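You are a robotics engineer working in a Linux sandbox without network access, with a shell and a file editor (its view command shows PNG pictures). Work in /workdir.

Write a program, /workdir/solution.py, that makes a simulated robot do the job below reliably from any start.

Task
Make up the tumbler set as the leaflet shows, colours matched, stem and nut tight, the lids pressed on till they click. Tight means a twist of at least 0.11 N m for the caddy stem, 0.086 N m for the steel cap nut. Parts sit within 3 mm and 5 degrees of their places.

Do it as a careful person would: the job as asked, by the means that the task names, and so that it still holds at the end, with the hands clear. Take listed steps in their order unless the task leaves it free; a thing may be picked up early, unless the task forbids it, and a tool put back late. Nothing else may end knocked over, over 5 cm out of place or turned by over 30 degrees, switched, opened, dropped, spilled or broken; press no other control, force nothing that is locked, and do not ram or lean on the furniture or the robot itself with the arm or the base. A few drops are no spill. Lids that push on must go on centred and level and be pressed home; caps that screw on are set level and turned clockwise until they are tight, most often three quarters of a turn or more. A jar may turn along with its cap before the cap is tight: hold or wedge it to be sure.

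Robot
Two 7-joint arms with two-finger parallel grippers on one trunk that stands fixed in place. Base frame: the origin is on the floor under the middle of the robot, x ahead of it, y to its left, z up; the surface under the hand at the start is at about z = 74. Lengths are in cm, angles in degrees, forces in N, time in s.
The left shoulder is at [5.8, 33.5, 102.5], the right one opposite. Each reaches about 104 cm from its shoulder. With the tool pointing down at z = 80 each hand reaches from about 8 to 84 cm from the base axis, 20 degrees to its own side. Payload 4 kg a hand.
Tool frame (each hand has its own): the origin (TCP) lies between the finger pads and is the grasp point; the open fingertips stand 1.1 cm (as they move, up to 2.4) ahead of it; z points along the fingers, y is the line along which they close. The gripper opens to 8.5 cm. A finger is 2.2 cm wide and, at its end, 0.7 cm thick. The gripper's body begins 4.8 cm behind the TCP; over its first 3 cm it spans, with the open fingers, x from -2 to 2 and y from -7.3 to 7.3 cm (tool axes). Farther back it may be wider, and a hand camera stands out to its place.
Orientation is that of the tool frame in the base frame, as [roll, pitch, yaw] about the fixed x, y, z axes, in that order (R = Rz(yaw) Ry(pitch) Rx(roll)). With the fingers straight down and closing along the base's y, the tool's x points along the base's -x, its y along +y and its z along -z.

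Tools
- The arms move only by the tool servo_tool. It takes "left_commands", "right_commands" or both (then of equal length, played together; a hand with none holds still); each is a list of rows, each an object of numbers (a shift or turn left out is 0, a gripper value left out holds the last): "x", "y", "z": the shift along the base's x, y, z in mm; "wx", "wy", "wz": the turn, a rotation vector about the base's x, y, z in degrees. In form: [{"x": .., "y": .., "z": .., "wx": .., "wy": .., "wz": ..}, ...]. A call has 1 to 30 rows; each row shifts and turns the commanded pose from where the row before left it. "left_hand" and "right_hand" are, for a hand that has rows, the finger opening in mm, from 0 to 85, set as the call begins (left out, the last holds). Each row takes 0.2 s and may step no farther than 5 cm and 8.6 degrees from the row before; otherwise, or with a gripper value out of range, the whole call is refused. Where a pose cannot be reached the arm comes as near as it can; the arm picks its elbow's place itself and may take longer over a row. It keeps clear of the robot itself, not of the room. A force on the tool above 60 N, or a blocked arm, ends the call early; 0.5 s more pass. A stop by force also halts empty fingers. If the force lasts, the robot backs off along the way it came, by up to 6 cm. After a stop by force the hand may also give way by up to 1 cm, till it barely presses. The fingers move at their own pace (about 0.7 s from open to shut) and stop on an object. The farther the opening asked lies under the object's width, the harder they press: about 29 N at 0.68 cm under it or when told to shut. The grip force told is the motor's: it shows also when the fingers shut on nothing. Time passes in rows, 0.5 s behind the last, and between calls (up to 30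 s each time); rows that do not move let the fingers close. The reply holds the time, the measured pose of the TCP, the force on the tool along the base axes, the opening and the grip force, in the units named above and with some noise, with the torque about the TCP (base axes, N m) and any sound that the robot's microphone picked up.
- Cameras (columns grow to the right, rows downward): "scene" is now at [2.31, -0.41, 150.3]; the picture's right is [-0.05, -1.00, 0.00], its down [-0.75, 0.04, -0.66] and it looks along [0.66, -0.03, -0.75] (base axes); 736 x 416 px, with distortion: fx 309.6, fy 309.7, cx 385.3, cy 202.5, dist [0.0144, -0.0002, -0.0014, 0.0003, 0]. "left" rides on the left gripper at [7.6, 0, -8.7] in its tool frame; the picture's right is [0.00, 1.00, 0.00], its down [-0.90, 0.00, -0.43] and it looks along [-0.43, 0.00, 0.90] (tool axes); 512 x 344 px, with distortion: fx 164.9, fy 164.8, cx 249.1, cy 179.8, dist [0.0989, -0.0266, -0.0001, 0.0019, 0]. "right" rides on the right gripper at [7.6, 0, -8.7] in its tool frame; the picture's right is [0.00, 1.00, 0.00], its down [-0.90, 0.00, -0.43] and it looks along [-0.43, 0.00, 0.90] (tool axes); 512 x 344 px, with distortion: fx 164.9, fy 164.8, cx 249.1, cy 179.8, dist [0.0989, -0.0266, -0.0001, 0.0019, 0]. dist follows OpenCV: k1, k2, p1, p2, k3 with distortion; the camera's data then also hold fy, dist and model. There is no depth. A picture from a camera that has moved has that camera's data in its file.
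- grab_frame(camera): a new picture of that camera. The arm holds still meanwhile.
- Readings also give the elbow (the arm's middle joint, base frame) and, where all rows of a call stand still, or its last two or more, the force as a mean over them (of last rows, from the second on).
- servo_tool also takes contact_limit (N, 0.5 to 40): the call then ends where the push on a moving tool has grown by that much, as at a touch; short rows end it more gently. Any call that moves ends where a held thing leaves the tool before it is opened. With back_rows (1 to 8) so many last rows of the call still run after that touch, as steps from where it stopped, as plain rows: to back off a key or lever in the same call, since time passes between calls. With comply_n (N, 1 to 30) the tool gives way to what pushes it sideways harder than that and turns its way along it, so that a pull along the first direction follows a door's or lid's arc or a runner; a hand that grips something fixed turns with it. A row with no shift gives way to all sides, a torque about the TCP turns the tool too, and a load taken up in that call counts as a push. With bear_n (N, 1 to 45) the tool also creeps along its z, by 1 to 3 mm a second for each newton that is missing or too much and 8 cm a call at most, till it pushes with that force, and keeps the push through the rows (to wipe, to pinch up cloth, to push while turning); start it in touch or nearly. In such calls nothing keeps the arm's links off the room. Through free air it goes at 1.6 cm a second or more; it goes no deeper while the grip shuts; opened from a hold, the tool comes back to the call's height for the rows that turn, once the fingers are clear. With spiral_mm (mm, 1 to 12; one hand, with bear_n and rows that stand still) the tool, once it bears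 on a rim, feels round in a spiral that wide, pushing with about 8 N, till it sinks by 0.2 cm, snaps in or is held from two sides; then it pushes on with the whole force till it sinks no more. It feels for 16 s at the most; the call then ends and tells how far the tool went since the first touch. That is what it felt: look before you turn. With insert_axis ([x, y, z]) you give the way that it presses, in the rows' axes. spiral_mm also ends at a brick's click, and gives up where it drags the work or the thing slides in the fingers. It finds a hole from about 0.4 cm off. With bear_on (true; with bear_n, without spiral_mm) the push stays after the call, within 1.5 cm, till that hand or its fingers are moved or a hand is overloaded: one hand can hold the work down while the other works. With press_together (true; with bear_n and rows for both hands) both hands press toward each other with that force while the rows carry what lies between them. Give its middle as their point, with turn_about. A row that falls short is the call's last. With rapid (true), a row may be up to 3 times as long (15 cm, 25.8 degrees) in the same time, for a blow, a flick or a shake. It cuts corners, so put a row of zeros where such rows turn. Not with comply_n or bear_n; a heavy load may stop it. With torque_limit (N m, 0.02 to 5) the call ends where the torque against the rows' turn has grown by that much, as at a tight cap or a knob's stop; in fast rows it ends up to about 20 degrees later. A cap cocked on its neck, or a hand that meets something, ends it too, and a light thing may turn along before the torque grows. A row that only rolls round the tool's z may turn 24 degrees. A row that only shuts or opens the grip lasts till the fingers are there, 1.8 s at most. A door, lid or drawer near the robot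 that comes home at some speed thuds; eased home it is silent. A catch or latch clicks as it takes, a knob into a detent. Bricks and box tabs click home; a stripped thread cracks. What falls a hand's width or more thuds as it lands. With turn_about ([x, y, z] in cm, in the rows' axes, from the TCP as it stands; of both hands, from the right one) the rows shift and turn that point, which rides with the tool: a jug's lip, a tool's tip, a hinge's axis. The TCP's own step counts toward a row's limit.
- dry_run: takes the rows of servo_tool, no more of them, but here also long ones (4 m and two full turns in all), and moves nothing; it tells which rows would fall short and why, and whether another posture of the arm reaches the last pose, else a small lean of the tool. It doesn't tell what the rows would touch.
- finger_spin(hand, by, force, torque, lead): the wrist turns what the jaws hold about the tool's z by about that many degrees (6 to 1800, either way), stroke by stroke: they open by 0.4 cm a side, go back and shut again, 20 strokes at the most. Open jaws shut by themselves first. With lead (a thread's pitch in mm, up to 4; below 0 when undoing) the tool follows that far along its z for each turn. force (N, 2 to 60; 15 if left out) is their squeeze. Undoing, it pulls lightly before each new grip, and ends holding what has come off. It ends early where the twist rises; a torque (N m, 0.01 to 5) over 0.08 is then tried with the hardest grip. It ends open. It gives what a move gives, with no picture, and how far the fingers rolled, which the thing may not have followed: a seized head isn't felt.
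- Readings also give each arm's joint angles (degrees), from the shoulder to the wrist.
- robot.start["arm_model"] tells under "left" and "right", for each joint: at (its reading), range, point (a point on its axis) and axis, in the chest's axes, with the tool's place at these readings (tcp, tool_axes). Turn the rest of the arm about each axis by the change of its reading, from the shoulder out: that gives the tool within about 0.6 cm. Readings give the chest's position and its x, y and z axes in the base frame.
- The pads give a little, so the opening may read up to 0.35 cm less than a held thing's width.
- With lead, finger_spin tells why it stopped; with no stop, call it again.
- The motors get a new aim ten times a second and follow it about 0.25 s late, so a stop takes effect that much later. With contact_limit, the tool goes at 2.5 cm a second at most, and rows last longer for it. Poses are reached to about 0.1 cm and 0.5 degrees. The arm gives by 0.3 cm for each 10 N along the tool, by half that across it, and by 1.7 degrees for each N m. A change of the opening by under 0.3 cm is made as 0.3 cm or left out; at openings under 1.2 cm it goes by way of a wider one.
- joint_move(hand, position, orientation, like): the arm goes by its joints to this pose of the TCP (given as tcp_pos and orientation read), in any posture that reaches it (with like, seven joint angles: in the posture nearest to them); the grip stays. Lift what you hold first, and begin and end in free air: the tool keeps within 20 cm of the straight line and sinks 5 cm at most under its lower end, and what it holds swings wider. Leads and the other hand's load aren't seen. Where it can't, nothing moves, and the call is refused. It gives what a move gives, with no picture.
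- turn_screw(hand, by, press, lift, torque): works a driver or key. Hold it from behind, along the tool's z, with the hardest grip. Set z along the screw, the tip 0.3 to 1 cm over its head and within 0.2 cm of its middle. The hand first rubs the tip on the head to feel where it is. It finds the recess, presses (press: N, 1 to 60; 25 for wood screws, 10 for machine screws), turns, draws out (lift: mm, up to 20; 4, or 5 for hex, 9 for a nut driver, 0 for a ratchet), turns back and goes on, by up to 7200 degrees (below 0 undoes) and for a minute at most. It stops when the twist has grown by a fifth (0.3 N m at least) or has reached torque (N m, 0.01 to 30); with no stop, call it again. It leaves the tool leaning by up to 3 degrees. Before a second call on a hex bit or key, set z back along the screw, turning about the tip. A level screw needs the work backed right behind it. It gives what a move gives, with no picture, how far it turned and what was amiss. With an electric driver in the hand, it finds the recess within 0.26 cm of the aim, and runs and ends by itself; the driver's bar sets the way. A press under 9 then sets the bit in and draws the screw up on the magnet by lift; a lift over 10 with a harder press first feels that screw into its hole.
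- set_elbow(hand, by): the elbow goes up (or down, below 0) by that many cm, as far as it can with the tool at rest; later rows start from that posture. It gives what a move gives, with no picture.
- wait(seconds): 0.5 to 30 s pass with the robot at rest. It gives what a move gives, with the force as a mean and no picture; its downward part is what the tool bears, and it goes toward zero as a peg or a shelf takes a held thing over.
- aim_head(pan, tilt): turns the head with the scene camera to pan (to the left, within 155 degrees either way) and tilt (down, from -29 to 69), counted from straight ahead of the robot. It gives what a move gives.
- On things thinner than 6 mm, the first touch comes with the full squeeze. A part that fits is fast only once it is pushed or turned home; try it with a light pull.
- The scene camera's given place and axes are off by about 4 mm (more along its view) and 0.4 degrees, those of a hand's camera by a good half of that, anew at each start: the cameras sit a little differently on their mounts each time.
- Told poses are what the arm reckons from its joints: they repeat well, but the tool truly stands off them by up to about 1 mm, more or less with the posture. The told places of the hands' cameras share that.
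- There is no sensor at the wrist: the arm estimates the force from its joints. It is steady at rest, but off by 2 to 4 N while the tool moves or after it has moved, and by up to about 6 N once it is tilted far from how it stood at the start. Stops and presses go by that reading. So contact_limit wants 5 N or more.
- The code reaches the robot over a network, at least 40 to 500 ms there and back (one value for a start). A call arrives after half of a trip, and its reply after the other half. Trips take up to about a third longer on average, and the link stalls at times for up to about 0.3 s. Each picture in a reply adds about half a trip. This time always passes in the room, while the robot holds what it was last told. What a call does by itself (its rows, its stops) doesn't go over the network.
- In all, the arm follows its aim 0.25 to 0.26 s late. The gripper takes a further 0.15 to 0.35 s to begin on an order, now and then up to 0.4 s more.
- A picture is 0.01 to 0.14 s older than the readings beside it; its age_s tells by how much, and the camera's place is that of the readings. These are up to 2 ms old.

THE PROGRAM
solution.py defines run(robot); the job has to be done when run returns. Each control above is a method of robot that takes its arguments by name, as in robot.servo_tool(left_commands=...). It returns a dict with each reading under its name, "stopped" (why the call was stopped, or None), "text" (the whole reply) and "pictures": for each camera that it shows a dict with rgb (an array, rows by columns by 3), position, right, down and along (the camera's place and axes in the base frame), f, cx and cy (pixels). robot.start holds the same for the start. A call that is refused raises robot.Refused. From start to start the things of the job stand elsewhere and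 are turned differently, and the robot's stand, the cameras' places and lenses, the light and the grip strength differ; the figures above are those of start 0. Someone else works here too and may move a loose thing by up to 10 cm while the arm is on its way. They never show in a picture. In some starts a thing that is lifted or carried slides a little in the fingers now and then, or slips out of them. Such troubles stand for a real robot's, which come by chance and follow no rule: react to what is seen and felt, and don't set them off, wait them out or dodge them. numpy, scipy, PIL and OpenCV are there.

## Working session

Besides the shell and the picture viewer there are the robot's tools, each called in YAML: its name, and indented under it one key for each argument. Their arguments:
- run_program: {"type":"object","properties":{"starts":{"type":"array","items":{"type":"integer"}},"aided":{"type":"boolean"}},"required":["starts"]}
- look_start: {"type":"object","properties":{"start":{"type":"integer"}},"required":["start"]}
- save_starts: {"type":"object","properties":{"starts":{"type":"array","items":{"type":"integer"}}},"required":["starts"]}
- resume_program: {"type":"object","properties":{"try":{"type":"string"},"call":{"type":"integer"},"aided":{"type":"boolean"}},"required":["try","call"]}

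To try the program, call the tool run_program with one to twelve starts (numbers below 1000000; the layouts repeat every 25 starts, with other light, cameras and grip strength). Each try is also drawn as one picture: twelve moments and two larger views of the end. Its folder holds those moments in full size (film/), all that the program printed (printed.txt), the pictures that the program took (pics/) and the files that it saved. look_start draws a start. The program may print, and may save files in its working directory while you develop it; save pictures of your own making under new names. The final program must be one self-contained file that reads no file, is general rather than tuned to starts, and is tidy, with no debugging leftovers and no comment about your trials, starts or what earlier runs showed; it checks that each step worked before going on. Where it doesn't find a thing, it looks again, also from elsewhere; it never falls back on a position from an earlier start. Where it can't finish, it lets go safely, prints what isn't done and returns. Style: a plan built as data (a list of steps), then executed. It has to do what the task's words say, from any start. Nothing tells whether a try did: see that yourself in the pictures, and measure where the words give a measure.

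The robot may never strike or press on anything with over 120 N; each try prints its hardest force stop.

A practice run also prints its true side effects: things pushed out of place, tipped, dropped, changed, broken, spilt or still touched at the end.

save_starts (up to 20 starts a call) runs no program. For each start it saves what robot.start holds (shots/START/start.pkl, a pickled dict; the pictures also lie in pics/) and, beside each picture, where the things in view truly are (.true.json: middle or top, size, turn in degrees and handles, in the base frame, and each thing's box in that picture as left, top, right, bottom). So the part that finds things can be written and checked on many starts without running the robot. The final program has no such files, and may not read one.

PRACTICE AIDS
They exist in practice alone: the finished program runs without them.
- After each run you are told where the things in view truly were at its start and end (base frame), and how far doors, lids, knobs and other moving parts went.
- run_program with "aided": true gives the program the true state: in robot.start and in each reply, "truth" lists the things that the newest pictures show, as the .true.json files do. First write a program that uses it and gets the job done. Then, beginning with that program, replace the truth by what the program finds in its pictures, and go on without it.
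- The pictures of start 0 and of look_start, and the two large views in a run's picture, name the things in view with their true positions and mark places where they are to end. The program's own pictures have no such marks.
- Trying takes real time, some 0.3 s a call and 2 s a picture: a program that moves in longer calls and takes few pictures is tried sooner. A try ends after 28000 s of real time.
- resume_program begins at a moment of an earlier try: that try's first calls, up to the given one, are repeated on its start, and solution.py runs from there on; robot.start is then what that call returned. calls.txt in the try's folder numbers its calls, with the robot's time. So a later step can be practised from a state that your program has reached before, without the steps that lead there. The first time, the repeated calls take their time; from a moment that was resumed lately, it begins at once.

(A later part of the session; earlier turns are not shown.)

```bash
cd /workdir; cat src/20_vision.py
```

```text
# ----------------------------------------------------------------------------------------------
# Pictures
# ----------------------------------------------------------------------------------------------

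class View:
    """One picture with its camera. `mount` corrects the told camera pose; `hand` is (tool pose, opening)."""

    def __init__(self, picture, mount=None, hand=None, balance=None):
        self.image = picture["rgb"].astype(np.float32)
        left, _, right = np.linalg.svd(np.array([picture["right"], picture["down"], picture["along"]], float).T)
        self.told = Pose(np.array(picture["position"], float), left @ right)
        self.pose = self.told @ mount if mount else self.told
        self.focal = np.array([picture["f"], picture.get("fy", picture["f"])])
        self.centre = np.array([picture["cx"], picture["cy"]])
        self.lens = np.array(picture.get("dist", np.zeros(5)), float)
        self.hand = hand
        self.smooth = cv2.GaussianBlur(self.image, (0, 0), 0.7)
        greys = self.read(self.smooth, grid(np.arange(46.0, 84), np.arange(-55.0, 50), [TABLE]))
        greys = greys[(greys.min(axis=1) > 45) & (np.ptp(greys, axis=1) < 0.3 * greys.max(axis=1))]
        if len(greys) < 20:
            greys = np.full((1, 3), 120.0)
        self.balance = np.median(greys / greys.mean(axis=1, keepdims=True), axis=0) if balance is None else balance
        self.hsv = cv2.cvtColor((self.smooth / self.balance / np.median(greys)).astype(np.float32), cv2.COLOR_RGB2HSV)
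        soft = cv2.GaussianBlur(self.image, (0, 0), 1.0)
        self.slopes = [cv2.Sobel(soft, cv2.CV_32F, 1 - k, k, scale=0.125) for k in (0, 1)]

    @property
    def eye(self):
        return self.pose.pos

    def project(self, points):
        """The pixels of points; those far outside the lens's field land outside the picture."""
        local = self.pose.local(points)
        plane = local[..., :2] / np.maximum(local[..., 2:], 1e-3)
        x, y = plane[..., 0], plane[..., 1]
        square = np.minimum(x * x + y * y, 3.6)
        k1, k2, p1, p2, k3 = self.lens
        radial = 1 + square * (k1 + square * (k2 + square * k3))
        tangential = np.stack([2 * p1 * x * y + p2 * (square + 2 * x * x),
                               2 * p2 * x * y + p1 * (square + 2 * y * y)], axis=-1)
        bent = plane * radial[..., None] + np.where(square[..., None] < 3.6, tangential, 0)
        return np.clip(bent * self.focal + self.centre, -1e4, 1e4)

    @staticmethod
    def sample(image, pixels, method=cv2.INTER_LINEAR):
        """The image's values at an array of pixels."""
        listed = np.asarray(pixels, np.float32).reshape(-1, 2)
        padded = np.concatenate([listed, np.zeros((1024 - len(listed) % 1024, 2), np.float32)])
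        values = cv2.remap(image, padded.reshape(-1, 1024, 2), None, method)
        return values.reshape(-1, *image.shape[2:])[:len(listed)].reshape(pixels.shape[:-1] + image.shape[2:])

    def read(self, image, points):
        return self.sample(image, self.project(points))

    def tint(self, colour):
        """For each pixel, from 0 to 1, how well it has that colour."""
        share = np.ones(self.hsv.shape[:2], np.float32)
        for channel, ((low, high), ramp) in enumerate(zip(TINTS[colour], (5.0, 0.1, 0.15))):
            value = self.hsv[..., channel]
            share *= np.clip(np.minimum(value - low, high - value) / ramp + 0.5, 0, 1)
        return share

    def contrasts(self):
        """For each dull pixel, by what share it is lighter, and by how much it is paler, than its surroundings."""
        vivid, bright = (np.clip(100 * self.hsv[..., channel], 0, 255).astype(np.uint8) for channel in (1, 2))
        usual_vivid, usual_bright = (cv2.medianBlur(layer, 31).astype(np.float32) for layer in (vivid, bright))
        return (vivid < 45) * (bright - usual_bright) / (usual_bright + 10), (vivid < 45) * (usual_vivid - vivid) / 100

    def highlights(self):
        """For each pixel, from 0 to 1, how white it shines."""
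        return np.clip(self.contrasts()[0] / 0.2 - 0.6, 0, 1) * (self.hsv[..., 1] < 0.3)

    def steel(self):
        """Likewise for steel, which mirrors what is round it: it stands out in any way, mostly near a highlight."""
        lighter, paler = self.contrasts()
        near_highlight = cv2.dilate(self.highlights(), np.ones((9, 9)))
        return np.clip(np.maximum(abs(lighter), paler) / 0.12 - 1, 0, 1) * (0.6 + 0.4 * near_highlight)

    def shows(self, points, others=(), margin=0.15):
        """Which of the points lie in the picture, hidden neither by the gripper nor by the other things."""
        listed = points.reshape(-1, 3)
        pixels = self.project(listed)
        shown = np.all((pixels > 3) & (pixels < np.array(self.image.shape[1::-1]) - 4), axis=1)
        if self.hand:
            tool, width = self.hand
            eye = tool.local(self.eye)
            rays = tool.local(listed) - eye
            rays = np.where(abs(rays) < 1e-6, 1e-6, rays)
            for low, high in hand_boxes(width)[:-3]:
                first, second = (low - 0.08 - eye) / rays, (high + 0.08 - eye) / rays
                enter, leave = np.minimum(first, second).max(axis=1), np.maximum(first, second).min(axis=1)
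                shown &= ~((enter < leave) & (enter < 1.05) & (leave > 0))
        for other in others:
            shown &= ~other.blocks(other.pose.local(listed), other.pose.local(self.eye), margin)
        return shown.reshape(points.shape[:-1])

    def unexplained(self, others, margin=0.3):
        """For each pixel, 1 where it shows neither the gripper nor one of the other things."""
        hulls = [hull for other in others for hull in other.hulls(margin)]
        if self.hand:
            tool, width = self.hand
            hulls += [tool.place(grid(*np.linspace(low - 0.1, high + 0.1, 4).T))
                      for low, high in hand_boxes(width)[:-5]]
        mask = np.ones(self.image.shape[:2], np.float32)
        for hull in hulls:
            hull = hull[self.pose.local(hull)[:, 2] > 1.0]
            if len(hull) > 2:
                cv2.fillConvexPoly(mask, cv2.convexHull(np.rint(self.project(hull)).astype(np.int32)), 0.0)
        return mask

    def on_table(self):
        """For each pixel, 1 where it looks at the table in front of the leaflet."""
        along = steps(TABLE_HALF + 10, 2)
        border = np.concatenate([grid([TABLE_FRONT + 0.5], along, [TABLE]), grid([LEAFLET_FRONT], along[::-1], [TABLE])])
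        return cv2.fillPoly(np.zeros(self.image.shape[:2], np.float32), [self.project(border).astype(np.int32)], 1.0)

    def without(self, others):
        """The view, blind to the edges within the other things."""
        view = copy(self)
        view.slopes = [slope * self.unexplained(others)[..., None] for slope in self.slopes]
        return view

    def edges(self, thing, pose, others):
        """The visible outline of a thing: points in its own frame, their pixels and the normals there."""
        points, tangents = thing.outline(pose.local(self.eye))
        shown = self.shows(pose.place(points), others)
        points, tangents = points[shown], tangents[shown]
        pixels = self.project(pose.place(points))
        along = unit(self.project(pose.place(points + 0.01 * tangents)) - pixels)
        return points, pixels, along[:, ::-1] * [1, -1]

    def edge_strength(self, pixels, normals):
        """From 0 to 1, how strong an edge runs through each pixel, across its normal."""
        across = sum(self.sample(slope, pixels) * normals[..., k:k + 1] for k, slope in enumerate(self.slopes))
        strength = np.linalg.norm(across, axis=-1)
        return strength / (strength + 14.0)

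    def trace(self, pixels, normals, reach):
        """The strongest edge within reach of each pixel along its normal: where it is, and a weight for it."""
        offsets = steps(reach + 1.5, 0.25)
        profiles = self.sample(self.image, pixels[:, None] + offsets[:, None] * normals[:, None], cv2.INTER_CUBIC)
        slope = 4 * np.linalg.norm(gaussian_filter1d(profiles, 2.4, axis=1, order=1, mode="nearest"), axis=2)
        before, middle, after = slope[:, :-2], slope[:, 1:-1], slope[:, 2:]
        offsets = offsets[1:-1]
        peaks = (middle > before) & (middle >= after) & (abs(offsets) <= reach)
        merit = peaks * middle * np.exp(-0.5 * (offsets / reach) ** 2)
        best = (np.arange(len(pixels)), merit.argmax(axis=1))
        bend = np.minimum(before[best] - 2 * middle[best] + after[best], -1e-6)
        found = offsets[best[1]] + np.clip(0.125 * (before[best] - after[best]) / bend, -0.25, 0.25)
        return pixels + found[:, None] * normals, np.clip((middle[best] - 5) / 20, 0, 1) * peaks[best]


# ----------------------------------------------------------------------------------------------
# Measuring things by their edges
# ----------------------------------------------------------------------------------------------

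@dataclass
class Freedom:
    """How a pose may change: about a pivot in the thing, by shifts and turns along `axes`, with these spreads."""
    spread: tuple
    axes: np.ndarray = field(default_factory=lambda: np.eye(3))
    pivot: np.ndarray = field(default_factory=lambda: np.zeros(3))

    def apply(self, pose, change):
        rot = turn(self.axes @ change[3:]) @ pose.rot
        return Pose(pose.place(self.pivot) + self.axes @ change[:3] - rot @ self.pivot, rot)


STANDING = Freedom((2, 2, 0.001, 0.001, 0.001, 0.001))
LYING_FLAT = Freedom((2, 2, 0.001, 0.001, 0.001, 10))


@dataclass
class Fit:
    """A measured pose, with the share of the visible outline that lies on edges and how many points that has."""
    pose: Pose
    support: float
    points: int

    @property
    def good(self):
        return self.support > 0.45 and self.points >= 20


def best_match(views, thing, pose, changes, freedom=STANDING, others=()):
    """Of the given changes to a pose, the pose whose outline lies best on edges, and how well."""
    turns = Rotation.from_rotvec(changes[:, 3:] @ freedom.axes.T, degrees=True).as_matrix()
    total, count = np.zeros(len(changes)), 0
    for view in views:
        points, _, normals = view.edges(thing, pose, others)
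        arms = (points - freedom.pivot) @ pose.rot.T
        moved = arms @ turns.transpose(0, 2, 1) + (pose.place(freedom.pivot) + changes[:, :3] @ freedom.axes.T)[:, None]
        total += view.edge_strength(view.project(moved), normals).sum(axis=1)
        count += len(points)
    return freedom.apply(pose, changes[total.argmax()]), total.max() / max(count, 1)


def solve(misfit, weights, values, spread, rounds=4):
    """Robust least squares of misfits in pixels, with values that are expected near zero."""
    for _ in range(rounds):
        now = misfit(values)
        slopes = np.stack([(misfit(values + 1e-3 * step) - now) / 1e-3 for step in np.eye(len(values))], axis=1)
        trust = weights / (1 + (now / 0.5) ** 2)
        values = values - np.linalg.solve(slopes.T @ (slopes * trust[:, None]) + np.diag(spread ** -2.0),
                                          slopes.T @ (now * trust) + values / spread ** 2)
    return values


class Tracing:
    """The edges that were found near a thing's outline in each of some views, at a pose for each."""

    def __init__(self, views, poses, thing, others, reach):
        self.views, self.outlines, weights = views, [], []
        for view, pose in zip(views, poses):
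            points, pixels, normals = view.edges(thing, pose, others)
            found, weight = view.trace(pixels, normals, reach)
            self.outlines.append((points, found, normals))
            weights.append(weight)
        self.weights = np.concatenate(weights)

    def misfit(self, pose):
        return np.concatenate([np.sum((view.project(pose.place(points)) - found) * normals, axis=1)
                               for view, (points, found, normals) in zip(self.views, self.outlines)])

    def fit(self, pose):
        on_edges = (abs(self.misfit(pose)) < 0.8) & (self.weights > 0.1)
        return Fit(pose, float(on_edges.sum() / max(len(on_edges), 1)), len(on_edges))


def measure(views, thing, start, freedom=STANDING, others=(), search=0.0):
    """Fit a thing's outline to the edges in the views, starting within `search` of a pose."""
    if search:
        near = steps(search, max(0.08, search / 12))
        start = best_match(views, thing, start, grid(near, near, [0], [0], [0], [0]), STANDING, others)[0]
    values = np.zeros(6)
    for reach in (2.5, 1.5, 1.25):
        tracing = Tracing(views, [freedom.apply(start, values)] * len(views), thing, others, reach)
        values = solve(lambda trial: tracing.misfit(freedom.apply(start, trial)), tracing.weights, values,
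                       np.array(freedom.spread, float))
    return tracing.fit(freedom.apply(start, values))


def measure_mount(views, caddy):
    """Fit the caddy's pose together with the mount of the camera that took the views, which they take on."""
    def pose_for(values):
        for view in views:
            view.pose = view.told @ Pose(values[6:9], turn(values[9:]))
        return LYING_FLAT.apply(caddy.pose, values[:6])

    def pose_in(view):
        pose = caddy.pose
        for shift, step, lift, swing in ((2.4, 0.2, steps(1.2, 0.3), [0]), (0.4, 0.1, steps(0.4, 0.2), steps(3, 1))):
            near = steps(shift, step)
            pose = best_match([view], caddy, pose, grid(near, near, lift, [0], [0], swing))[0]
        return measure([view], caddy, pose, Freedom((2, 2, 0.5, 0.5, 0.5, 10))).pose

    poses = [pose_in(view) for view in views]
    values, spread = np.zeros(12), np.array((2, 2, 0.05, 0.05, 0.05, 10) + (0.3, 0.3, 0.5) + (0.4,) * 3)
    for _ in range(3):
        tracing = Tracing(views, poses, caddy, (), 1.5)
        values = solve(lambda trial: tracing.misfit(pose_for(trial)), tracing.weights, values, spread, 8)
        poses = [pose_for(values)] * len(views)
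    return tracing.fit(poses[0])


# ----------------------------------------------------------------------------------------------
# Finding things by their colour and size
# ----------------------------------------------------------------------------------------------

WORK_AREA = (np.arange(44.0, 88.0, 0.4), np.arange(-70.0, 62.0, 0.4))


def from_above(view, layer, height):
    """A map of the work area at a height, read from a layer of the picture."""
    return view.read(layer.astype(np.float32), grid(*WORK_AREA, [height])).reshape(len(WORK_AREA[0]), -1)


def find_square(chart, inside, outside, height, yaws):
    """The level pose at which the chart is high at the inside points and low at the outside points, and its score."""
    size = int(np.linalg.norm(outside, axis=1).max() / 0.4) + 2
    best = (None, 0.0)
    for yaw in yaws:
        kernel = np.zeros((2 * size + 1, 2 * size + 1), np.float32)
        for points, sign in ((inside, 1.0), (outside, -1.0)):
            cells = np.rint((points @ turn(UP * yaw).T)[:, :2] / 0.4).astype(int) + size
< truncated lines 286-439 >
..., np.ones((5, 5)))
    return np.maximum(chart, binary_erosion(binary_fill_holes(chart > 0.5)))


def frames_along(axes):
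    """For each unit vector, a rotation matrix that has it as its z."""
    across = unit(np.cross([0.36, 0.48, 0.8], axes))
    return np.stack([np.cross(across, axes), across, axes], axis=-1)


def coloured_faces(part):
    """The height of the middle of a part's coloured body; points on that, from there, and their areas as normals."""
    radius, bottom, top = max(part.shape.sections, key=lambda section: section[0] * (section[2] - section[1]))
    if part.kind == "tumbler":
        bottom, top = bottom + 0.3, top - 0.6
    half, levels = (top - bottom) / 2, math.ceil(2 * math.sqrt((top - bottom) / radius))
    spokes = ring(20)
    points = [spokes * radius + UP * half * level for level in (2 * np.arange(levels) + 1) / levels - 1]
    areas = [spokes * radius * 2 * half / levels] * levels
    for end, share in () if part.kind == "tumbler" else grid([-1, 1], [0.41, 0.71, 0.91]):
        points.append(spokes * radius * share + UP * end * half)
        areas.append(0 * spokes + UP * end * radius ** 2 / 6)
    return bottom + half, np.concatenate(points), np.concatenate(areas)


def poses_by_colour(views, part, others, around):
    """A few unlike poses near a place in which the part covers most of its colour and least else, each either way up.

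    Random poses are bred from the best so far of each slant.
    """
    random, reach = np.random.default_rng(0), max(part.shape.radius, part.shape.height / 2)
    height, points, areas = coloured_faces(part)
    slants = unit(np.concatenate([[UP], ring(6) + UP * 1.7, ring(10) + UP * 0.6, ring(12)[:6]]))
    votes = []
    for view in views:
        against = (1 - colour_chart(view, part, [])) * (0.3 + 0.7 * view.unexplained(others))
        votes.append(cv2.GaussianBlur(colour_chart(view, part, others) - against, (0, 0), 1.5))

    def depth(axes):
        return min(height, part.shape.height - height) * abs(axes[:, 2]) + min(part.shape.sections)[0] * flat(axes)

    def cover(middles, axes):
        frames, total = frames_along(axes).transpose(0, 2, 1), 0.0
        placed, facing = middles[:, None] + points @ frames, areas @ frames
        for view, vote in zip(views, votes):
            rays = view.eye - placed
            shown = np.maximum(np.sum(facing * rays, axis=2), 0) / np.linalg.norm(rays, axis=2) ** 3
            total += np.sum(shown * view.read(vote, placed), axis=1)
        return total

    axes = unit(random.normal(size=(6000, 3)) * np.array([[1, 1, 1], [1, 1, 0], [0.1, 0.1, 1]])[np.arange(6000) % 3])
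    middles = around + random.normal(0, 1, axes.shape) * [1 + reach / 2, 1 + reach / 2, 0.7] + UP * depth(axes)[:, None]
    for scatter in (1.0, 0.7, 0.5, 0.35, 0.25, 0.18, 0.12, 0.08, 0.0):
        middles[:, 2] = np.clip(middles[:, 2], TABLE - 0.3 + depth(axes), around[2] + 3 + depth(axes))
        order = np.argsort(-cover(middles, axes))
        firsts = np.sort(np.unique(abs(axes[order] @ slants.T).argmax(axis=1), return_index=True)[1])
        best = np.repeat(order[np.r_[firsts[:12], :6]], 80) if scatter else order[firsts[:3]]
        middles = middles[best] + random.normal(0, scatter, (len(best), 3))
        axes = unit(axes[best] + random.normal(0, 0.8 * scatter / reach, (len(best), 3)))
    return [Pose(middle - height * axis, frames_along(axis))
            for middle, along in zip(middles, axes) for axis in (along, -along)]


def poses_by_edges(views, part, place):
    """The few poses in which a slender part that lies level across a place has its outline best on edges, either way round."""
    slides, found = grid([0], steps(CADDY_HALF, 0.2), steps(6, 2), [0], [0], [0]), []
    for azimuth in range(0, 180, 2):
        pose = part.shape.resting(place, azimuth, 90)
        found.append(best_match(views, part, pose, slides, replace(STANDING, axes=pose.rot)))
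    parts = [replace(part, pose=pose) for pose, _ in sorted(found, key=lambda entry: -entry[1])[:4]]
    return [pose for lying in parts for pose in (lying.pose, lying.flipped)]


def measure_near(views, part, pose, shift, swing, others):
    """The fit of a part's outline from a pose that may be off by about a shift and a swing, in any way."""
    random = np.random.default_rng(0)
    for scale in (0.5, 0.2):
        freedom = Freedom((shift, shift, shift, swing, swing, 0.001), pose.rot, UP * part.shape.height / 2)
        pose = best_match(views, part, pose, random.normal(size=(1500, 6)) * freedom.spread * scale, freedom, others)[0]
    return measure(views, part, pose, freedom, others)


def measure_anyhow(views, part, poses, others):
    """The best fit of a part's outline from any of some rough poses."""
    half, fits = part.shape.height / 2, []
    for pose in poses:
        if part.shape.slender:
            slides = grid(steps(0.3, 0.1), steps(0.3, 0.1), steps(half * flat(pose.axis), 0.2), [0], [0], [0])
            pose = best_match(views, part, pose, slides, replace(STANDING, axes=pose.rot), others)[0]
        fits.append(measure_near(views, part, pose, 0.5, 25 / max(half, part.shape.radius), others))
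        LOG("   any", fits[-1].pose.place(UP * half), fits[-1].pose.axis, round(fits[-1].support, 2), fits[-1].points)
    return max(fits, key=lambda fit: fit.points * (fit.support - 0.45))


def at_rest(views, part, fit, room):
    """The fit of a part that rests squarely on a level surface, if that suits the views as well as a free fit; else that."""
    pivot = UP * part.shape.height / 2
    middle, fits = fit.pose.place(pivot), [replace(fit, support=fit.support - 0.08)]
    lying = [(swing, part.shape.lying) for swing in range(0, 360, 180 if part.shape.slender else 30)]
    for swing, tilt in [(0, 0), (0, 180)] + lying:
        pose = part.shape.resting(np.r_[middle[:2], room.floor(middle[None], 0.0)], bearing_of(fit.pose.axis) + swing, tilt)
        if abs(pose.place(pivot) - middle)[2] < 0.7:
            fits.append(measure(views, part, pose, replace(LYING_FLAT, pivot=pivot), room.things, search=0.3))
    best = max(fits, key=lambda each: each.support * min(each.points / max(fit.points, 1) + 0.1, 1))
    return fit if best is fits[0] else best


def hole_shows(views, pose, shifts, others):
    """For each shift of a nut's pose, the evidence that its hole is there: a black spot in the middle of its foot."""
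    points, evidence = pose.place(np.vstack([0 * UP, 0.62 * ring(8)])) + shifts[:, None], np.zeros(len(shifts))
    for view in views:
        squarely = unit(pose.pos - view.eye) @ pose.axis
        if squarely > 0.2:
            bright = view.read(view.hsv[..., 2], points)
            contrast = 1 - bright[:, 0] / np.maximum(np.sort(bright[:, 1:], axis=1)[:, 1], 0.02)
            evidence += view.shows(points[:, 0], others) * min(squarely, 0.6) * (np.clip(contrast, 0, 0.6) - 0.25)
    return evidence


def measure_nut(views, nut, places, others):
    """The best fit of the nut on any of the places, where it rests on its foot, its side or its dome."""
    def merit(fit):
        return fit.support * min(fit.points / 60, 1) + 0.6 * hole_shows(views, fit.pose, np.zeros((1, 3)), others)[0]

    rests = [(0, 0), (0, 180), *grid(range(0, 360, 20), [90]), *grid(range(0, 360, 45), [155])]
    middle, rough = places[len(places) // 2], []
    for azimuth, tilt in rests:
        pose = nut.shape.resting(middle, azimuth, tilt)
        scores = 0.6 * hole_shows(views, pose, places - middle, others)
        for view in views:
            points, _, normals = view.edges(nut, pose, ())
            pixels = view.project(pose.place(points) + (places - middle)[:, None])
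            scores += view.edge_strength(pixels, normals).sum(axis=1) / max(len(points), 1) / len(views)
        rough.append((scores.max() + 0.1 * (tilt == 0), pose.shifted(places[scores.argmax()] - middle)))
    fits = []
    for _, pose in sorted(rough, key=lambda entry: -entry[0])[:12]:
        rocking = Freedom((2, 2, 0.1, 8, 8, 0.001)) if pose.tilt > 120 else LYING_FLAT
        fits.append(measure(views, nut, pose, replace(rocking, pivot=UP * nut.shape.height / 2), others))
        LOG("   nut", fits[-1].pose.place(UP * 0.8), fits[-1].pose.axis, round(fits[-1].support, 2), fits[-1].points, round(merit(fits[-1]), 2))
    return max(fits, key=merit)


def straw_chart(view, things):
    """For each pixel: how white it is, how grey, its brightness, and whether one of the things should colour it."""
    _, vivid, bright = view.hsv.transpose(2, 0, 1)
    table = view.read(view.hsv, grid(np.arange(46.0, 82), np.arange(-55.0, 50), [TABLE]))
    table = np.percentile(np.append(table[(table[:, 1] < 0.2) & (table[:, 2] > 0.4), 2], 1.0), 80)
    free = view.unexplained([thing for thing in things if thing.colour == "steel"])
    coloured = 1 - cv2.dilate(view.unexplained([thing for thing in things if thing.colour != "steel"], 0.0), np.ones((5, 5)))
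    white = np.clip((bright / table - 1.05 + 0.45 * coloured) / 0.2, 0, 1) * np.clip((0.2 - vivid) / 0.06, 0, 1)
    return np.dstack([white * free * np.maximum(view.on_table(), coloured), np.clip((0.36 - vivid) / 0.12, 0, 1) * free,
                      np.log(bright + 0.1), coloured]).astype(np.float32)


def straw_evidence(view, chart, tips, axes):
    """For each place of a straw's tip and way of its axis, how well a view shows a white tip, and a thin grey tube."""
    def read(along, aside):
        offsets = axes[:, None, None] * np.reshape(along, (-1, 1, 1)) + across[:, None, None] * np.reshape(aside, (-1, 1))
        return np.moveaxis(view.read(chart, tips[:, None, None] + offsets), -1, 0)

    across = unit(np.cross(axes, view.eye - tips))
    tip_mask = np.array([[-0.7, 1, 1, -0.7]] * 3 + [[0, -0.9, -0.9, 0]]) / 6
    tip = np.sum(read([-1.0, 0, 1.0, 2.2], [-0.9, -0.35, 0.35, 0.9])[0] * tip_mask, axis=(1, 2))
    _, grey, bright, coloured = read(-np.arange(1.9, STRAW_TIP, 0.9), [-0.75, -0.2, 0, 0.2, 0.75])
    flanks = bright[..., ::4] * grey[..., ::4] + bright[..., ::-4] * (1 - grey[..., ::4])
    ridge = np.sqrt(np.prod(bright[..., 1:4, None] - flanks[..., None, :], axis=-1).max(axis=2, initial=0.0))
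    line = np.maximum(ridge / (ridge + 0.12) * grey[..., ::4].mean(axis=2), 0.7 * coloured[..., 2])
    return np.maximum(tip, 0), np.mean(line * grey[..., 1:4].mean(axis=2), axis=1)


def white_spots(views, charts, place, others):
    """The points near a place, away from the steel among the other things, that show most as a white spot."""
    points = grid(steps(17, 0.35), steps(17, 0.35), np.arange(TABLE + 0.55, TABLE + 16, 0.35)) + place * [1, 1, 0]
    points, votes = points[points[:, 0] < LEAFLET_FRONT - 0.5], 0.0
    for other in others:
        if other.colour == "steel":
            points = points[np.linalg.norm(points - other.pose.place(UP * (other.shape.height - 1)), axis=1) > 2.2]
    for view, chart in zip(views, charts):
        blobs = cv2.morphologyEx(chart[..., 0], cv2.MORPH_OPEN, np.ones((3, 3)))
        votes += view.read(cv2.GaussianBlur(blobs, (0, 0), 2.0) - 0.7 * cv2.GaussianBlur(blobs, (0, 0), 9.0), points)
    points = points[np.argsort(-votes)[:4000]]
    while len(points):
        yield points[0]
        points = points[np.linalg.norm(points - points[0], axis=1) > 1.3]


def measure_straw(views, straw, place, guess, room):
    """The best fit of a straw that rests near a place; its support counts the tip's and the tube's shades too.

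    From each white spot, random poses that have their tip there are bred from the best so far.
    """
    def evidence(tips, axes):
        return np.mean([straw_evidence(view, chart, tips, axes) for view, chart in zip(views, charts)], axis=0)

    random, charts, rough = np.random.default_rng(0), [straw_chart(view, room.things) for view in views], []
    for tip in islice(white_spots(views, charts, place, room.things), 10):
        axes = unit(random.normal(size=(9000, 3)) * np.array([[1, 1, 1], [1, 1, 0.2]])[np.arange(9000) % 2])
        tips = tip + random.normal(0, 0.25, axes.shape)
        for scatter in (0.4, 0.3, 0.2, 0.12, 0.06, 0.0):
            resting, scores = room.bears(straw, tips - STRAW_TIP * axes, axes), np.zeros(len(axes))
            scores[resting] = evidence(tips[resting], axes[resting]).prod(axis=0)
            best = np.repeat(np.argsort(-scores)[:8], 50)
            tips = tips[best] + random.normal(0, scatter, (len(best), 3))
            axes = unit(axes[best] + random.normal(0, scatter / 10, (len(best), 3)))
        rough.append((-scores.max(), len(rough), Pose(tips[0] - STRAW_TIP * axes[0], frames_along(axes[0]))))
    fits = []
    for pose in [pose for *_, pose in sorted(rough)[:5]] + [guess]:
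        fit = at_rest(views, straw, measure_near(views, straw, pose, 0.4, 2.5, room.things), room)
        tip, tube = evidence(fit.pose.place([UP * STRAW_TIP]), fit.pose.axis[None])[:, 0]
        resting = room.bears(straw, fit.pose.pos[None], fit.pose.axis[None])[0]
        fits.append(replace(fit, support=fit.support + 0.75 * tip + 0.3 * tube - (0.35 if resting else 0.65)))
        LOG("   straw", fit.pose.place(UP * 7.1), fit.pose.axis, round(fit.support, 2), fit.points, round(tip, 2), round(tube, 2), resting)
    return max(fits, key=lambda fit: fit.support * min(fit.points / 40, 1))


def end_facing(view, part):
    """The end of a part that a view looks at (1 for its top, -1 for its foot), its middle, and how squarely it does."""
    end = 1 if (view.eye - part.middle) @ part.pose.axis > 0 else -1
    middle = part.middle + end * part.pose.axis * part.shape.height / 2
    return end, middle, end * unit(view.eye - middle) @ part.pose.axis


def top_is_open(views, part, others):
    """The evidence that a cup's mouth is where its pose has it: a mouth is darker than its rim, a bottom is not."""
    evidence, radius = 0.0, part.shape.radius
    inside = np.concatenate([ring(16) * share * radius for share in (0.2, 0.4, 0.55, 0.7)])
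    for view in views:
        end, middle, squarely = end_facing(view, part)
        hollow, rim = (middle + points @ part.pose.rot.T for points in (inside, ring(32) * (radius - 0.2)))
        hollow, rim = (view.read(view.hsv[..., 2], points)[view.shows(points, others)] for points in (hollow, rim))
        if squarely > 0.25 and len(hollow) > 32 and len(rim) > 12:
            evidence += end * squarely ** 2 * np.clip(0.62 - np.percentile(hollow, 12) / np.median(rim), -0.3, 0.3)
    return evidence


def colour_share(view, part, others):
    """How much of the part's body, as far as that would show, has its colour; NaN if next to nothing would show."""
    height, points, areas = coloured_faces(part)
    points = part.pose.place(points + UP * height)
    weights = np.maximum(np.sum(areas @ part.pose.rot.T * unit(view.eye - points), axis=1), 0) * view.shows(points, others)
    if weights.sum() < 0.8:
        return math.nan
    return np.average(view.read(colour_chart(view, part, []), points), weights=weights)
```

```bash
cd /workdir; sed -n 1,470p src/60_job.py
```

```text
# ----------------------------------------------------------------------------------------------
# How the parts are handled
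# ----------------------------------------------------------------------------------------------

@dataclass(frozen=True)
class Fitting:
    """How a kind of part is held and where it goes.

    The jaws take it by `diameter`, or by up to `give` less, between the heights `lowest` and `top`, with one of the `leans`.
    When fitted, its foot is `seat` above the caddy's top, having gone `depth` into or over the part of the kind
    `base`. Until it is screwed or pressed home, it stands `proud` of its seat.
    """
    diameter: float
    lowest: float
    top: float
    leans: tuple
    seat: float
    depth: float
    base: str = None
    proud: float = 0.0
    give: float = 0.0

    def hold_at(self, height, bite, lean):
        """The part's pose in the tool frame when the fingertips go `bite` past a height on its axis."""
        return Stance.aimed(UP * height, tip_reach(self.diameter) - bite, 0, lean).pose.inverse()

    def hold(self, lean):
        """The usual hold at a lean."""
        tips = self.lowest + 1.1 * abs(math.sin(math.radians(lean)))
        bite = min(1.5, (self.top - tips) / 2 / math.cos(math.radians(lean)))
        return self.hold_at(tips + bite * math.cos(math.radians(lean)), bite, lean)

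    def odd_holds(self, part):
        """For each lean and height, the holds that get enough of the part between the pads, as (worth, hold)."""
        ends = [z for radius, *ends in part.shape.sections if radius > part.shape.radius - 0.25 for z in ends]
        bottom, top, tip = min(ends), max(ends), tip_reach(self.diameter)
        core, skin = UP * np.arange(bottom + 0.05, top, 0.1)[:, None], replace(part, pose=Pose(np.zeros(3))).skin()
        levels = [(bottom + top) / 2 + steps(1, 0.33)] if top - bottom < 3 else np.arange(top - 1.8, 1.5, -2.7)[:, None]
        for lean, heights in product(steps(180 if part.pose.tilt > 110 else 130, 10), levels):
            holds = []
            for height, bite in grid(heights, BITES):
                hold = self.hold_at(height, bite, lean)
                along, _, ahead = hold.place(core).T
                pinched = (abs(along) < 1.0) & (ahead < tip - 0.15) & (ahead > tip - 3)
                if (pinched.sum() > 3 and hold.place(skin)[:, 2].min() > -4.3
                        and any(clears(part, hold, sign * part.pose.tilt) for sign in (1, -1))):
                    firm = min(0.1 * pinched.sum(), 1.6) + 0.6 * min(tip - ahead[pinched].mean(), 1.3)
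                    holds.append((firm - 0.3 * abs(along[pinched].mean()) - abs(lean) / 60
                                  - abs(height - (bottom + top) / 2) / 15, hold))
            yield sorted(holds, key=lambda entry: -entry[0])

    def serves(self, hold):
        """Whether a hold is fit for putting the part in: it leans about as usual and leaves the foot free."""
        lowest = hold.local(hand_corners(self.diameter)[:8])[:, 2].min()
        return min(self.leans) - 14 < lean_of(hold) < max(self.leans) + 8 and lowest > min(self.lowest, self.depth) - 0.3


FITTINGS = {
    "stem": Fitting(1.8, 11.7, 15.0, (0, 8, 15, 25), -0.1, 1.2, proud=0.5),
    "grip": Fitting(4.4, 0.3, 1.8, (0, 10, 20), 14.9, 2.9, "stem"),
    "nut": Fitting(1.94, 0.4, 1.3, (0,), 16.7, 1.1, "stem", proud=0.6),
    "boot": Fitting(5.0, 1.2, 2.6, (12, 18, 24), -1.0, 1.0, give=1.6),
    "tumbler": Fitting(4.2, 6.5, 9.5, (10, 18, 26, 0), -0.6, 2.2, "boot"),
    "lid": Fitting(4.4, 0.65, 1.7, (0, 8, 15, 22), 8.2, 0.7, "tumbler", proud=0.1),
    "straw": Fitting(1.2, 11.0, 14.2, (20, 10, 30, 0, -10, 40, 55), -0.1, 10.0, "lid", give=0.4),
}
BITES = (1.3, 0.9, 0.45, 0.2, -0.1, -0.35, -0.6)
THREADS = {"stem": (0.125, 1330), "nut": (0.1, 2030)}  # pitch, and the degrees for which the thread surely runs free
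SCREW_PRESS = 8.0
STROKE, LONG_STEP, SHORT_STEP = 270.0, 90.0, 16.0
CUP_PRESSES, LID_PRESSES = (12, 20), (20, 30, 38, 45)
PRESSING_WIDTH = 1.3
MISSES = ((0, 0), (0, 0), (-0.15, 0), (0.15, 0), (0, 0.15), (0, -0.15), (-0.33, 0), (0.33, 0))  # along and across the pads
SLACK, TIGHT_SLACK = 1.8, 1.0
LIFT = 4.0
HOVER = 1.5
CLEAR_HEIGHT = 90.0
ELBOW_ROOM = 14.0
PARKED = (42.0, 52.0, 104.0)
PARKED_JOINTS = (-75, 34, -79, 89, 33, 84, 130)
USUAL_ROLL = 130.0
WORKING_X = 58.0
CALIBRATION_VIEWS = ((12, 0, 5), (5, 0, 30), (7, 55, 10), (7, 110, 0))


def reaches(room, arm, stances, width, rise, target, roll=USUAL_ROLL):
    """Those of the stances to which a hand can come down by `rise`, as (merit, stance), the best first.

    A good one has room round the hand and within its reach, shows the target to the camera, and is near the `roll`.
    """
    found = []
    for stance in stances:
        if abs(stance.lean) > 85 or abs(stance.bank) > 31:
            continue
        ease = min(arm.chain.ease(stance), arm.chain.ease(stance.raised(rise + 1)))
        if ease > 0 and abs(arm.chain.roll(stance)) < 162:
            gaps = np.array([room.hand_gap(stance.raised(height), width) for height in np.linspace(0, rise, 4)])
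            gap, above_floor = gaps.min(axis=0)
            if gap > 0.3 and above_floor > 0.12:
                sight = room.in_sight(target + 2 * ring(8), stance.raised(rise).pose.place(arm.seat.pos))
                strain = abs(arm.chain.roll(stance) - roll) / 700 + abs(stance.bank) / 30
                found.append((min(gap, 1.6) + 0.15 * min(ease, 4) + sight - strain, stance))
    return sorted(found, key=lambda entry: -entry[0])


def opening(part):
    """How wide the jaws come for a part: narrowly if it has been studied, since it may lie close to something."""
    return FITTINGS[part.kind].diameter + (TIGHT_SLACK if part.studied else SLACK)


def clears(part, hold, tilt):
    """Whether the hand stays off a level surface on which the held part rests at a tilt."""
    stance = Stance.holding(hold, part.shape.resting(np.zeros(3), 0, tilt), 0)
    return abs(stance.lean) < 75 and stance.pose.place(hand_corners(FITTINGS[part.kind].diameter))[:, 2].min() > 0.08


def resting_sides(part):
    """The sides on which a part may be set down, the most useful first."""
    return ("side", "foot") if part.kind == "straw" else ("foot", "side", "head")


def landing_tilts(part, hold, side):
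    """The tilts from which a held part drops onto its foot, side or head, chosen to spare the hand a steep lean.

    A slender part is set down squarely, and on its foot only if the camera sees its length.
    """
    lean, middle, slender = abs(lean_of(hold)), part.shape.height / 2, part.shape.slender
    tipping = max(math.degrees(math.atan2(radius, middle - bottom))
                  for radius, bottom, _ in part.shape.sections if bottom < middle)
    if side == "foot" and slender:
        tilts = [0.0] if lean_of(hold) > -25 else []
    elif side == "foot":
        tilts = sorted({np.clip(lean - 32, 0, share * tipping) for share in (0.45, 0.85)})
    elif side == "side":
        tilts = [part.shape.lying if slender else np.clip(lean - 50, 75, 105)] if lean > (35 if slender else 65) else []
    else:
        tilts = [180.0] if lean > 145 else []
    return [-math.copysign(tilt, lean_of(hold)) for tilt in tilts]


class Job:
    def __init__(self, robot):
        self.link = Link(robot)
        self.arms = [Arm(self.link, side) for side in ("left", "right")]
        self.bench = Bench()

    # -- moving about

    def way(self, arm, choices, rise):
        """The corners of a free way to `rise` above the first of the stances that a hand can get to, or None."""
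        room, goals = self.bench.room(arm.load), [stance.raised(rise) for stance in choices]
        goals = [goal for goal in goals
                 if arm.chain.ease(goal) > 0 and abs(arm.chain.roll(goal)) < 166 and room.gap(arm.hand, goal) > 0.05]
        return next(filter(None, (room.route(arm.hand, Stance.of(arm.aim), goal) for goal in goals[:4])), None)

    def go(self, arm, choices, rise=0.0):
        """Take a hand to `rise` above the first of the stances that it can get to; returns that stance."""
        for other in self.arms:
            if other is not arm or other.flipped and not other.load:
                self.park(other)
        corners = self.way(arm, choices, rise)
        LOG("route", arm.side, corners and [c.values.round().astype(int).tolist() for c in corners])
        if corners is None:
            raise Trouble(f"the {arm.side} hand finds no free way")
        arm.sweep(corners)
        arm.settle(corners[-1], within=0.3)
        return arm.near_turn(corners[-1].raised(-rise))

    def park(self, arm):
        """Take a hand aside, out of the other's way and the scene camera's view, and into its usual posture."""
        def follow_route(goal):
            corners = self.bench.room(arm.load).route(arm.hand, Stance.of(arm.aim), goal)
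            if corners:
                arm.sweep(corners)

        parked = Stance(np.array(PARKED) * [1, arm.chain.outward, 1], 180 + 45 * arm.chain.outward, 0)
        if arm.flipped and arm.pose.pos[2] < 99:
            follow_route(replace(arm.stance, pos=np.r_[arm.pose.pos[:2] - [3, 0], PARKED[2]], lean=0, bank=0))
        elif not arm.flipped and np.linalg.norm(arm.pose.pos - parked.pos) > 3:
            follow_route(parked)
        if arm.flipped or np.linalg.norm(arm.pose.pos - parked.pos) > 3:
            if arm.pose.pos[2] < 99:
                raise Trouble(f"the {arm.side} hand finds no way aside")
            arm.swing_to(parked, PARKED_JOINTS)

    def set_jaws(self, arm, widths, stance):
        """Set an empty hand to the first of some openings for which there is room, both here and at a stance."""
        room = self.bench.room()
        for width in widths:
            if all(min(room.hand_gap(at, width)) > 0.25 for at in (arm.stance, stance)):
                return arm.jaws(width)

    def nearest_arm(self, place):
        return min(self.arms, key=lambda arm: flat(arm.pose.pos - place))

    def arm_for(self, place):
        """The arm that holds something, else the one on whose side a place is."""
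        return min(self.arms, key=lambda arm: (not arm.load, flat(arm.chain.shoulder - place)))

    # -- looking over the table

    def scene_view(self):
        for arm in self.arms:
            self.park(arm)
        return View(self.link.picture("scene"))

    def survey(self):
        """Take in the whole table from the head."""
        bench = self.bench = Bench()
        view = self.scene_view()
        caddy = find_caddy(view)
        if caddy is None:
            raise Trouble("the caddy is not to be seen")
        bench.caddy.pose = caddy.pose
        bench.caddy.colours = ring_colours(view, bench.caddy)
        for arm in self.arms:
            tray = find_tray(view, bench.caddy, arm.chain.outward)
            if tray:
                bench.trays[arm.side] = tray
        bench.search(view)
        bench.fill_stands()

    def calibrate(self, arm):
        """Find how the hand's camera sits on its mount, from several views of the caddy's rings."""
        caddy, views = self.bench.caddy, []
        inward = unit((arm.chain.shoulder - caddy.pose.pos) * [1, 1, 0])
        for height, swing, lean in CALIBRATION_VIEWS:
            self.go(arm, [Stance(caddy.pose.pos + back * inward + UP * height, 180 + arm.chain.outward * swing, lean)
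                          for back in (2, 5, 8, 11)])
            views.append(arm.look())
        fit = measure_mount(views, caddy)
        LOG("calibrate", arm.side, fit.pose.pos - caddy.pose.pos, round(fit.support, 2))
        if fit.support < 0.8:
            raise Trouble("the caddy's rings are not where they were seen")
        arm.mount, arm.balance = views[0].told.inverse() @ views[0].pose, views[0].balance
        return Pose(np.r_[fit.pose.pos[:2], CADDY_TOP], turn(UP * fit.pose.yaw))

    def look_down(self, arm, y):
        """A view of the table from high above a place along it."""
        self.go(arm, [Stance(np.array([x, y + aside * arm.chain.outward, 100.0]), 180 + 15 * arm.chain.outward, 12)
                      for aside, x in grid([0, 8, 16], [63, 58, 53])])
        return arm.look()

    def look_over(self, arm):
        """Look down on an arm's side of the table and place what stands there."""
        bench = self.bench
        tray = bench.trays.get(arm.side)
        middle = tray.pos[1] if tray else bench.caddy.pose.pos[1] + 28 * arm.chain.outward
        view = self.look_down(arm, middle)
        tray = find_tray(view, bench.caddy, arm.chain.outward)
        if tray:
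            bench.trays[arm.side] = tray
        for part in bench.loose():
            if part.kind not in ("straw", "pin") and not part.studied and abs(part.pose.pos[1] - middle) < 30:
                bench.sighted(view, part, 1.8)
        bench.note_moves(view)
        bench.search(view)
        return view

    def get_bearings(self):
        """Find the kit, calibrate the hand cameras on it, and draw the caddy near."""
        left, right = self.arms
        self.survey()
        bench, pose = self.bench, self.calibrate(right)
        shift = pose.pos - bench.caddy.pose.pos
        for part in bench.loose():
            part.pose = part.pose.shifted(shift)
        bench.trays = {side: tray.shifted(shift) for side, tray in bench.trays.items()}
        bench.caddy.pose = pose
        view = self.look_over(right)
        bench.fill_stands()
        bench.part("nut").pose = bench.glinting(view)
        self.draw_caddy_near(right)
        self.calibrate(left)
        self.look_over(left)
        LOG("missing", [part.name for part in bench.parts if part.pose is None])

    def check_caddy(self, arm):
        view = arm.look()
        if not self.bench.caddy_sighted(view):
            raise Trouble("the caddy is not where it was")
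        return view

    def draw_caddy_near(self, arm):
        """Pinch the wood between the near wells and slide the caddy to where the hands reach over it upright."""
        caddy = self.bench.caddy

        def pinch():
            return Stance.aimed(caddy.pose.place([-4.4, 0, -0.7]), tip_reach(4.1), 180 + caddy.pose.yaw, lean)

        if caddy.pose.pos[0] < WORKING_X + 1.5:
            return
        lean = 20 if caddy.parts else 0
        arm.jaws(5.3)
        self.go(arm, [pinch()], LIFT)
        self.check_caddy(arm)
        stance, shift = pinch(), np.array([WORKING_X - caddy.pose.pos[0], 0, 0])
        arm.settle(stance.raised(1.5), 0.15)
        arm.glide(stance, 0.5, contact_limit=8)
        arm.jaws(3.3)
        arm.glide(stance.shifted(shift), 0.8)
        arm.jaws(5.3)
        caddy.move_to(caddy.pose.shifted(shift))
        arm.settle(stance.shifted(shift).raised(5), 0.3)
        self.check_caddy(arm)

    # -- finding what has gone from its place

    def lookouts(self, part):
        """Views of the table: from above where a part was last seen or the caddy, over each side, and from the head."""
        place = self.bench.caddy.pose.pos if part.last_seen is None else part.last_seen
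        yield self.look_down(self.arm_for(place), place[1])
        for arm in self.arms:
            yield self.look_over(arm)
        yield self.scene_view()

    def viewpoints(self, arm, place, azimuth, height):
        """Easy stances, about so high above a place, from which a hand sees it from about an azimuth; the best first.

        The lower the hand, the more it leans, so as to see things from the side.
        """
        stances = [Stance.aimed(place, (height + more) / math.cos(math.radians(lean)), azimuth + swing, lean)
                   for more, swing, lean in grid([0, 5, 10], steps(30, 15), steps(30, 15))]
        stances = [stance for stance in stances if arm.chain.ease(stance) > 1.5 and abs(arm.chain.roll(stance)) < 145]
        found = reaches(self.bench.room(), arm, stances, OPEN, 0, place)
        found.sort(key=lambda entry: entry[1].pos[2] / 15 + abs(entry[1].lean - (15 if height > 7 else 30)) / 80 - entry[0])
        return [stance for _, stance in found]

    def look_round(self, place, height):
        """The arm that best gets round a place, and its views from up to three sides."""
        def sides_for(arm):
            sides = (self.viewpoints(arm, place, 180 + side * arm.chain.outward, height) for side in (0, 120, -120))
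            return list(filter(None, sides))

        arm, sides = max(((arm, sides_for(arm)) for arm in self.arms),
                         key=lambda entry: len(entry[1]) - flat(entry[0].chain.shoulder - place) / 200)
        views = []
        for choices in sides:
            if self.way(arm, choices, 0):
                self.go(arm, choices)
                if arm.width < OPEN - 0.3:
                    arm.jaws(OPEN)
                views.append(arm.look())
        return arm, views

    def tell_ends(self, arm, part, views):
        """Make sure which end of a cup is open, if need be by looking along it, and put its pose right."""
        others = self.bench.things(part)
        for along in sorted((part.pose.axis, -part.pose.axis), key=lambda along: along[0]):
            if abs(top_is_open(views, part, others)) < 0.05:
                choices = self.viewpoints(arm, part.middle + along * part.shape.height / 2, bearing_of(along), 6)
                if choices:
                    self.go(arm, choices)
                    views.append(arm.look())
        LOG("   ends", round(top_is_open(views, part, others), 2), len(views), low=True)
        if top_is_open(views, part, others) < 0:
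            part.pose = measure_anyhow(views, part, [part.flipped], others).pose

    def study(self, part, place):
        """Look at a place from several sides and measure the part there, however it lies; returns whether it is there."""
        guess, height, views = Pose(place), part.shape.height + 3, []
        for _ in range(2):
            arm, more = self.look_round(place, max(height, 6 if part.kind == "nut" else 8))
            views += more
            if not views:
                return False
            fit = self.bench.measure_fallen(views, part, place, guess)
            found = replace(part, pose=fit.pose)
            LOG("study", part.name, place, found.middle, fit.pose.axis, round(fit.support, 2), fit.points, len(views), low=True)
            if not fit.good or flat(found.middle - place) < 3.5 and part.kind != "straw":
                break
            guess, place = fit.pose, np.r_[found.middle[:2], place[2]]
            height = found.skin()[:, 2].max() + 4 - place[2]
        if not (fit.good and fit.support > 0.55 and self.bench.room().admits(found, views)):
            return False
        part.pose, part.studied = fit.pose, True
        if part.kind in CUPS:
            self.tell_ends(arm, part, views)
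        elif part.kind == "grip" and fit.pose.tilt > 90:
            part.pose = part.flipped
        return True

    def find(self, part, seat=None):
        """Look for a part that has no pose: on its seat if it was last seen over that, then wherever its colour shows.

        The nut may have stayed anywhere on the grip. It shows badly on its thread, but is felt there when it is gripped.
        """
        bench, tried = self.bench, []
        if seat is not None and part.last_seen is not None and part.last_seen[2] > seat[2]:
            apart = flat(part.last_seen - seat)
            if apart < (4 if part.kind == "nut" else 2) and self.study(part, seat):
                return
            if apart < 2 and part.kind == "nut":
                part.pose = Pose(seat + UP * FITTINGS[part.kind].proud)
                return
        for view in self.lookouts(part):
            bench.note_moves(view)
            for place in bench.likely_places(view, part):
                if part.pose is None and all(flat(place - other) > 3 for other in tried):
                    tried.append(place)
                    self.study(part, place)
            if part.pose:
                return

    def find_caddy_again(self):
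        bench = self.bench
        view = self.look_down(self.arm_for(bench.caddy.pose.pos), bench.caddy.pose.pos[1])
        if not bench.caddy_sighted(view):
            before, found = bench.caddy.pose, find_caddy(view)
            bench.caddy.move_to(found.pose if found else before)
            if not bench.caddy_sighted(view):
                bench.caddy.move_to(before)
                raise Trouble("the caddy is not to be found")

    # -- picking up and putting down

    def reachable(self, arm, part, stances, width, place, rise, roll):
        """Those of the stances at which a hand can take or leave a part on a place, as (merit, stance), the best first."""
        stacked = [other for other in self.bench.parts if other.pose and flat(other.pose.pos - place) < 1.0]
        return reaches(self.bench.room(part, *stacked), arm, stances, width, rise,
                       place + UP * min(FITTINGS[part.kind].top, rise), roll)

    def takings(self, arm, part, hold, pose, roll=USUAL_ROLL):
        """The reachable stances, all round its axis, that get a hold on a part at a pose."""
        level = turn(UP * bearing_of(pose.axis)) @ turn([0, pose.tilt, 0])
        stances = [Stance.of(Pose(pose.pos, level @ turn(UP * spin)) @ hold.inverse()) for spin in range(0, 360, 10)]
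        return self.reachable(arm, part, stances, opening(replace(part, studied=part.studied and pose is part.pose)),
                              pose.pos, LIFT, roll)

    def leavings(self, arm, part, hold, place, rise, tilt=0.0, roll=USUAL_ROLL):
        """The reachable stances in which a held part touches down on a place."""
        stances = [Stance.holding(hold, part.shape.resting(place, azimuth, tilt), azimuth) for azimuth in range(0, 360, 10)]
        return self.reachable(arm, part, stances, FITTINGS[part.kind].diameter + SLACK, place, rise, roll)

    def landings(self, arm, part, hold, side):
        """The ways in which a hand can set a part down on one of its sides, as (free spot, tilt, stances).

        A part that is laid down does not point away from the robot, so that it can be stood up from there.
        """
        def lies_well(stance):
            lying = part.shape.resting(spot + UP, bearing_of((stance.pose @ hold).axis), 90)
            return lying.axis[0] < 0.35 and room.part_gap(replace(part, pose=lying)) > 0.95

        room, tilts = self.bench.room(part), landing_tilts(part, hold, side)
        spots = self.free_spots(part, min(part.shape.height / 2, 4.5) if side == "side" else 0) if tilts else []
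        for tilt, spot in product(tilts, spots[:20] + spots[20::6]):
            stances = [stance for _, stance in self.leavings(arm, part, hold, spot + 0.3 * UP, HOVER, tilt)
                       if side != "side" or lies_well(stance)]
            if side == "side" and part.shape.slender:
                yield from ((spot, tilt, [stance]) for stance in stances[::3])
            elif len(stances) > 1:
                yield spot, tilt, stances

    def free_spots(self, part, reach):
        """Level places with room for a part, or for a thing of some reach, those handiest for both arms first."""
        bench, room, reach = self.bench, self.bench.room(part), max(reach, part.shape.radius, 2.0)
        spots = grid(np.arange(52.0, 76, 2), bench.caddy.pose.pos[1] + np.arange(-44.0, 45, 2), [0])
        spots[:, 2] = room.floor(spots)
        level = np.all([room.floor(spots + (reach + 1.5) * spoke) == spots[:, 2] for spoke in ring(12)], axis=0)
        tall = room.points[room.points[:, 2] > TRAY_RIM + 0.1]
        return sorted((spot for spot in spots[level & (spots[:, 2] <= TRAY_FLOOR)]
                       if flat(tall - spot).min() > reach + 2.5 and flat(room.points - spot).min() > reach + 1.5),
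                      key=lambda spot: max(flat(spot - arm.chain.shoulder) for arm in self.arms))

    def can_carry(self, arm, part, hold, take, leave):
        hand = Hand(arm.chain, FITTINGS[part.kind].diameter, part, hold)
        return self.bench.room(part).route(hand, take.raised(LIFT), leave) is not None
```

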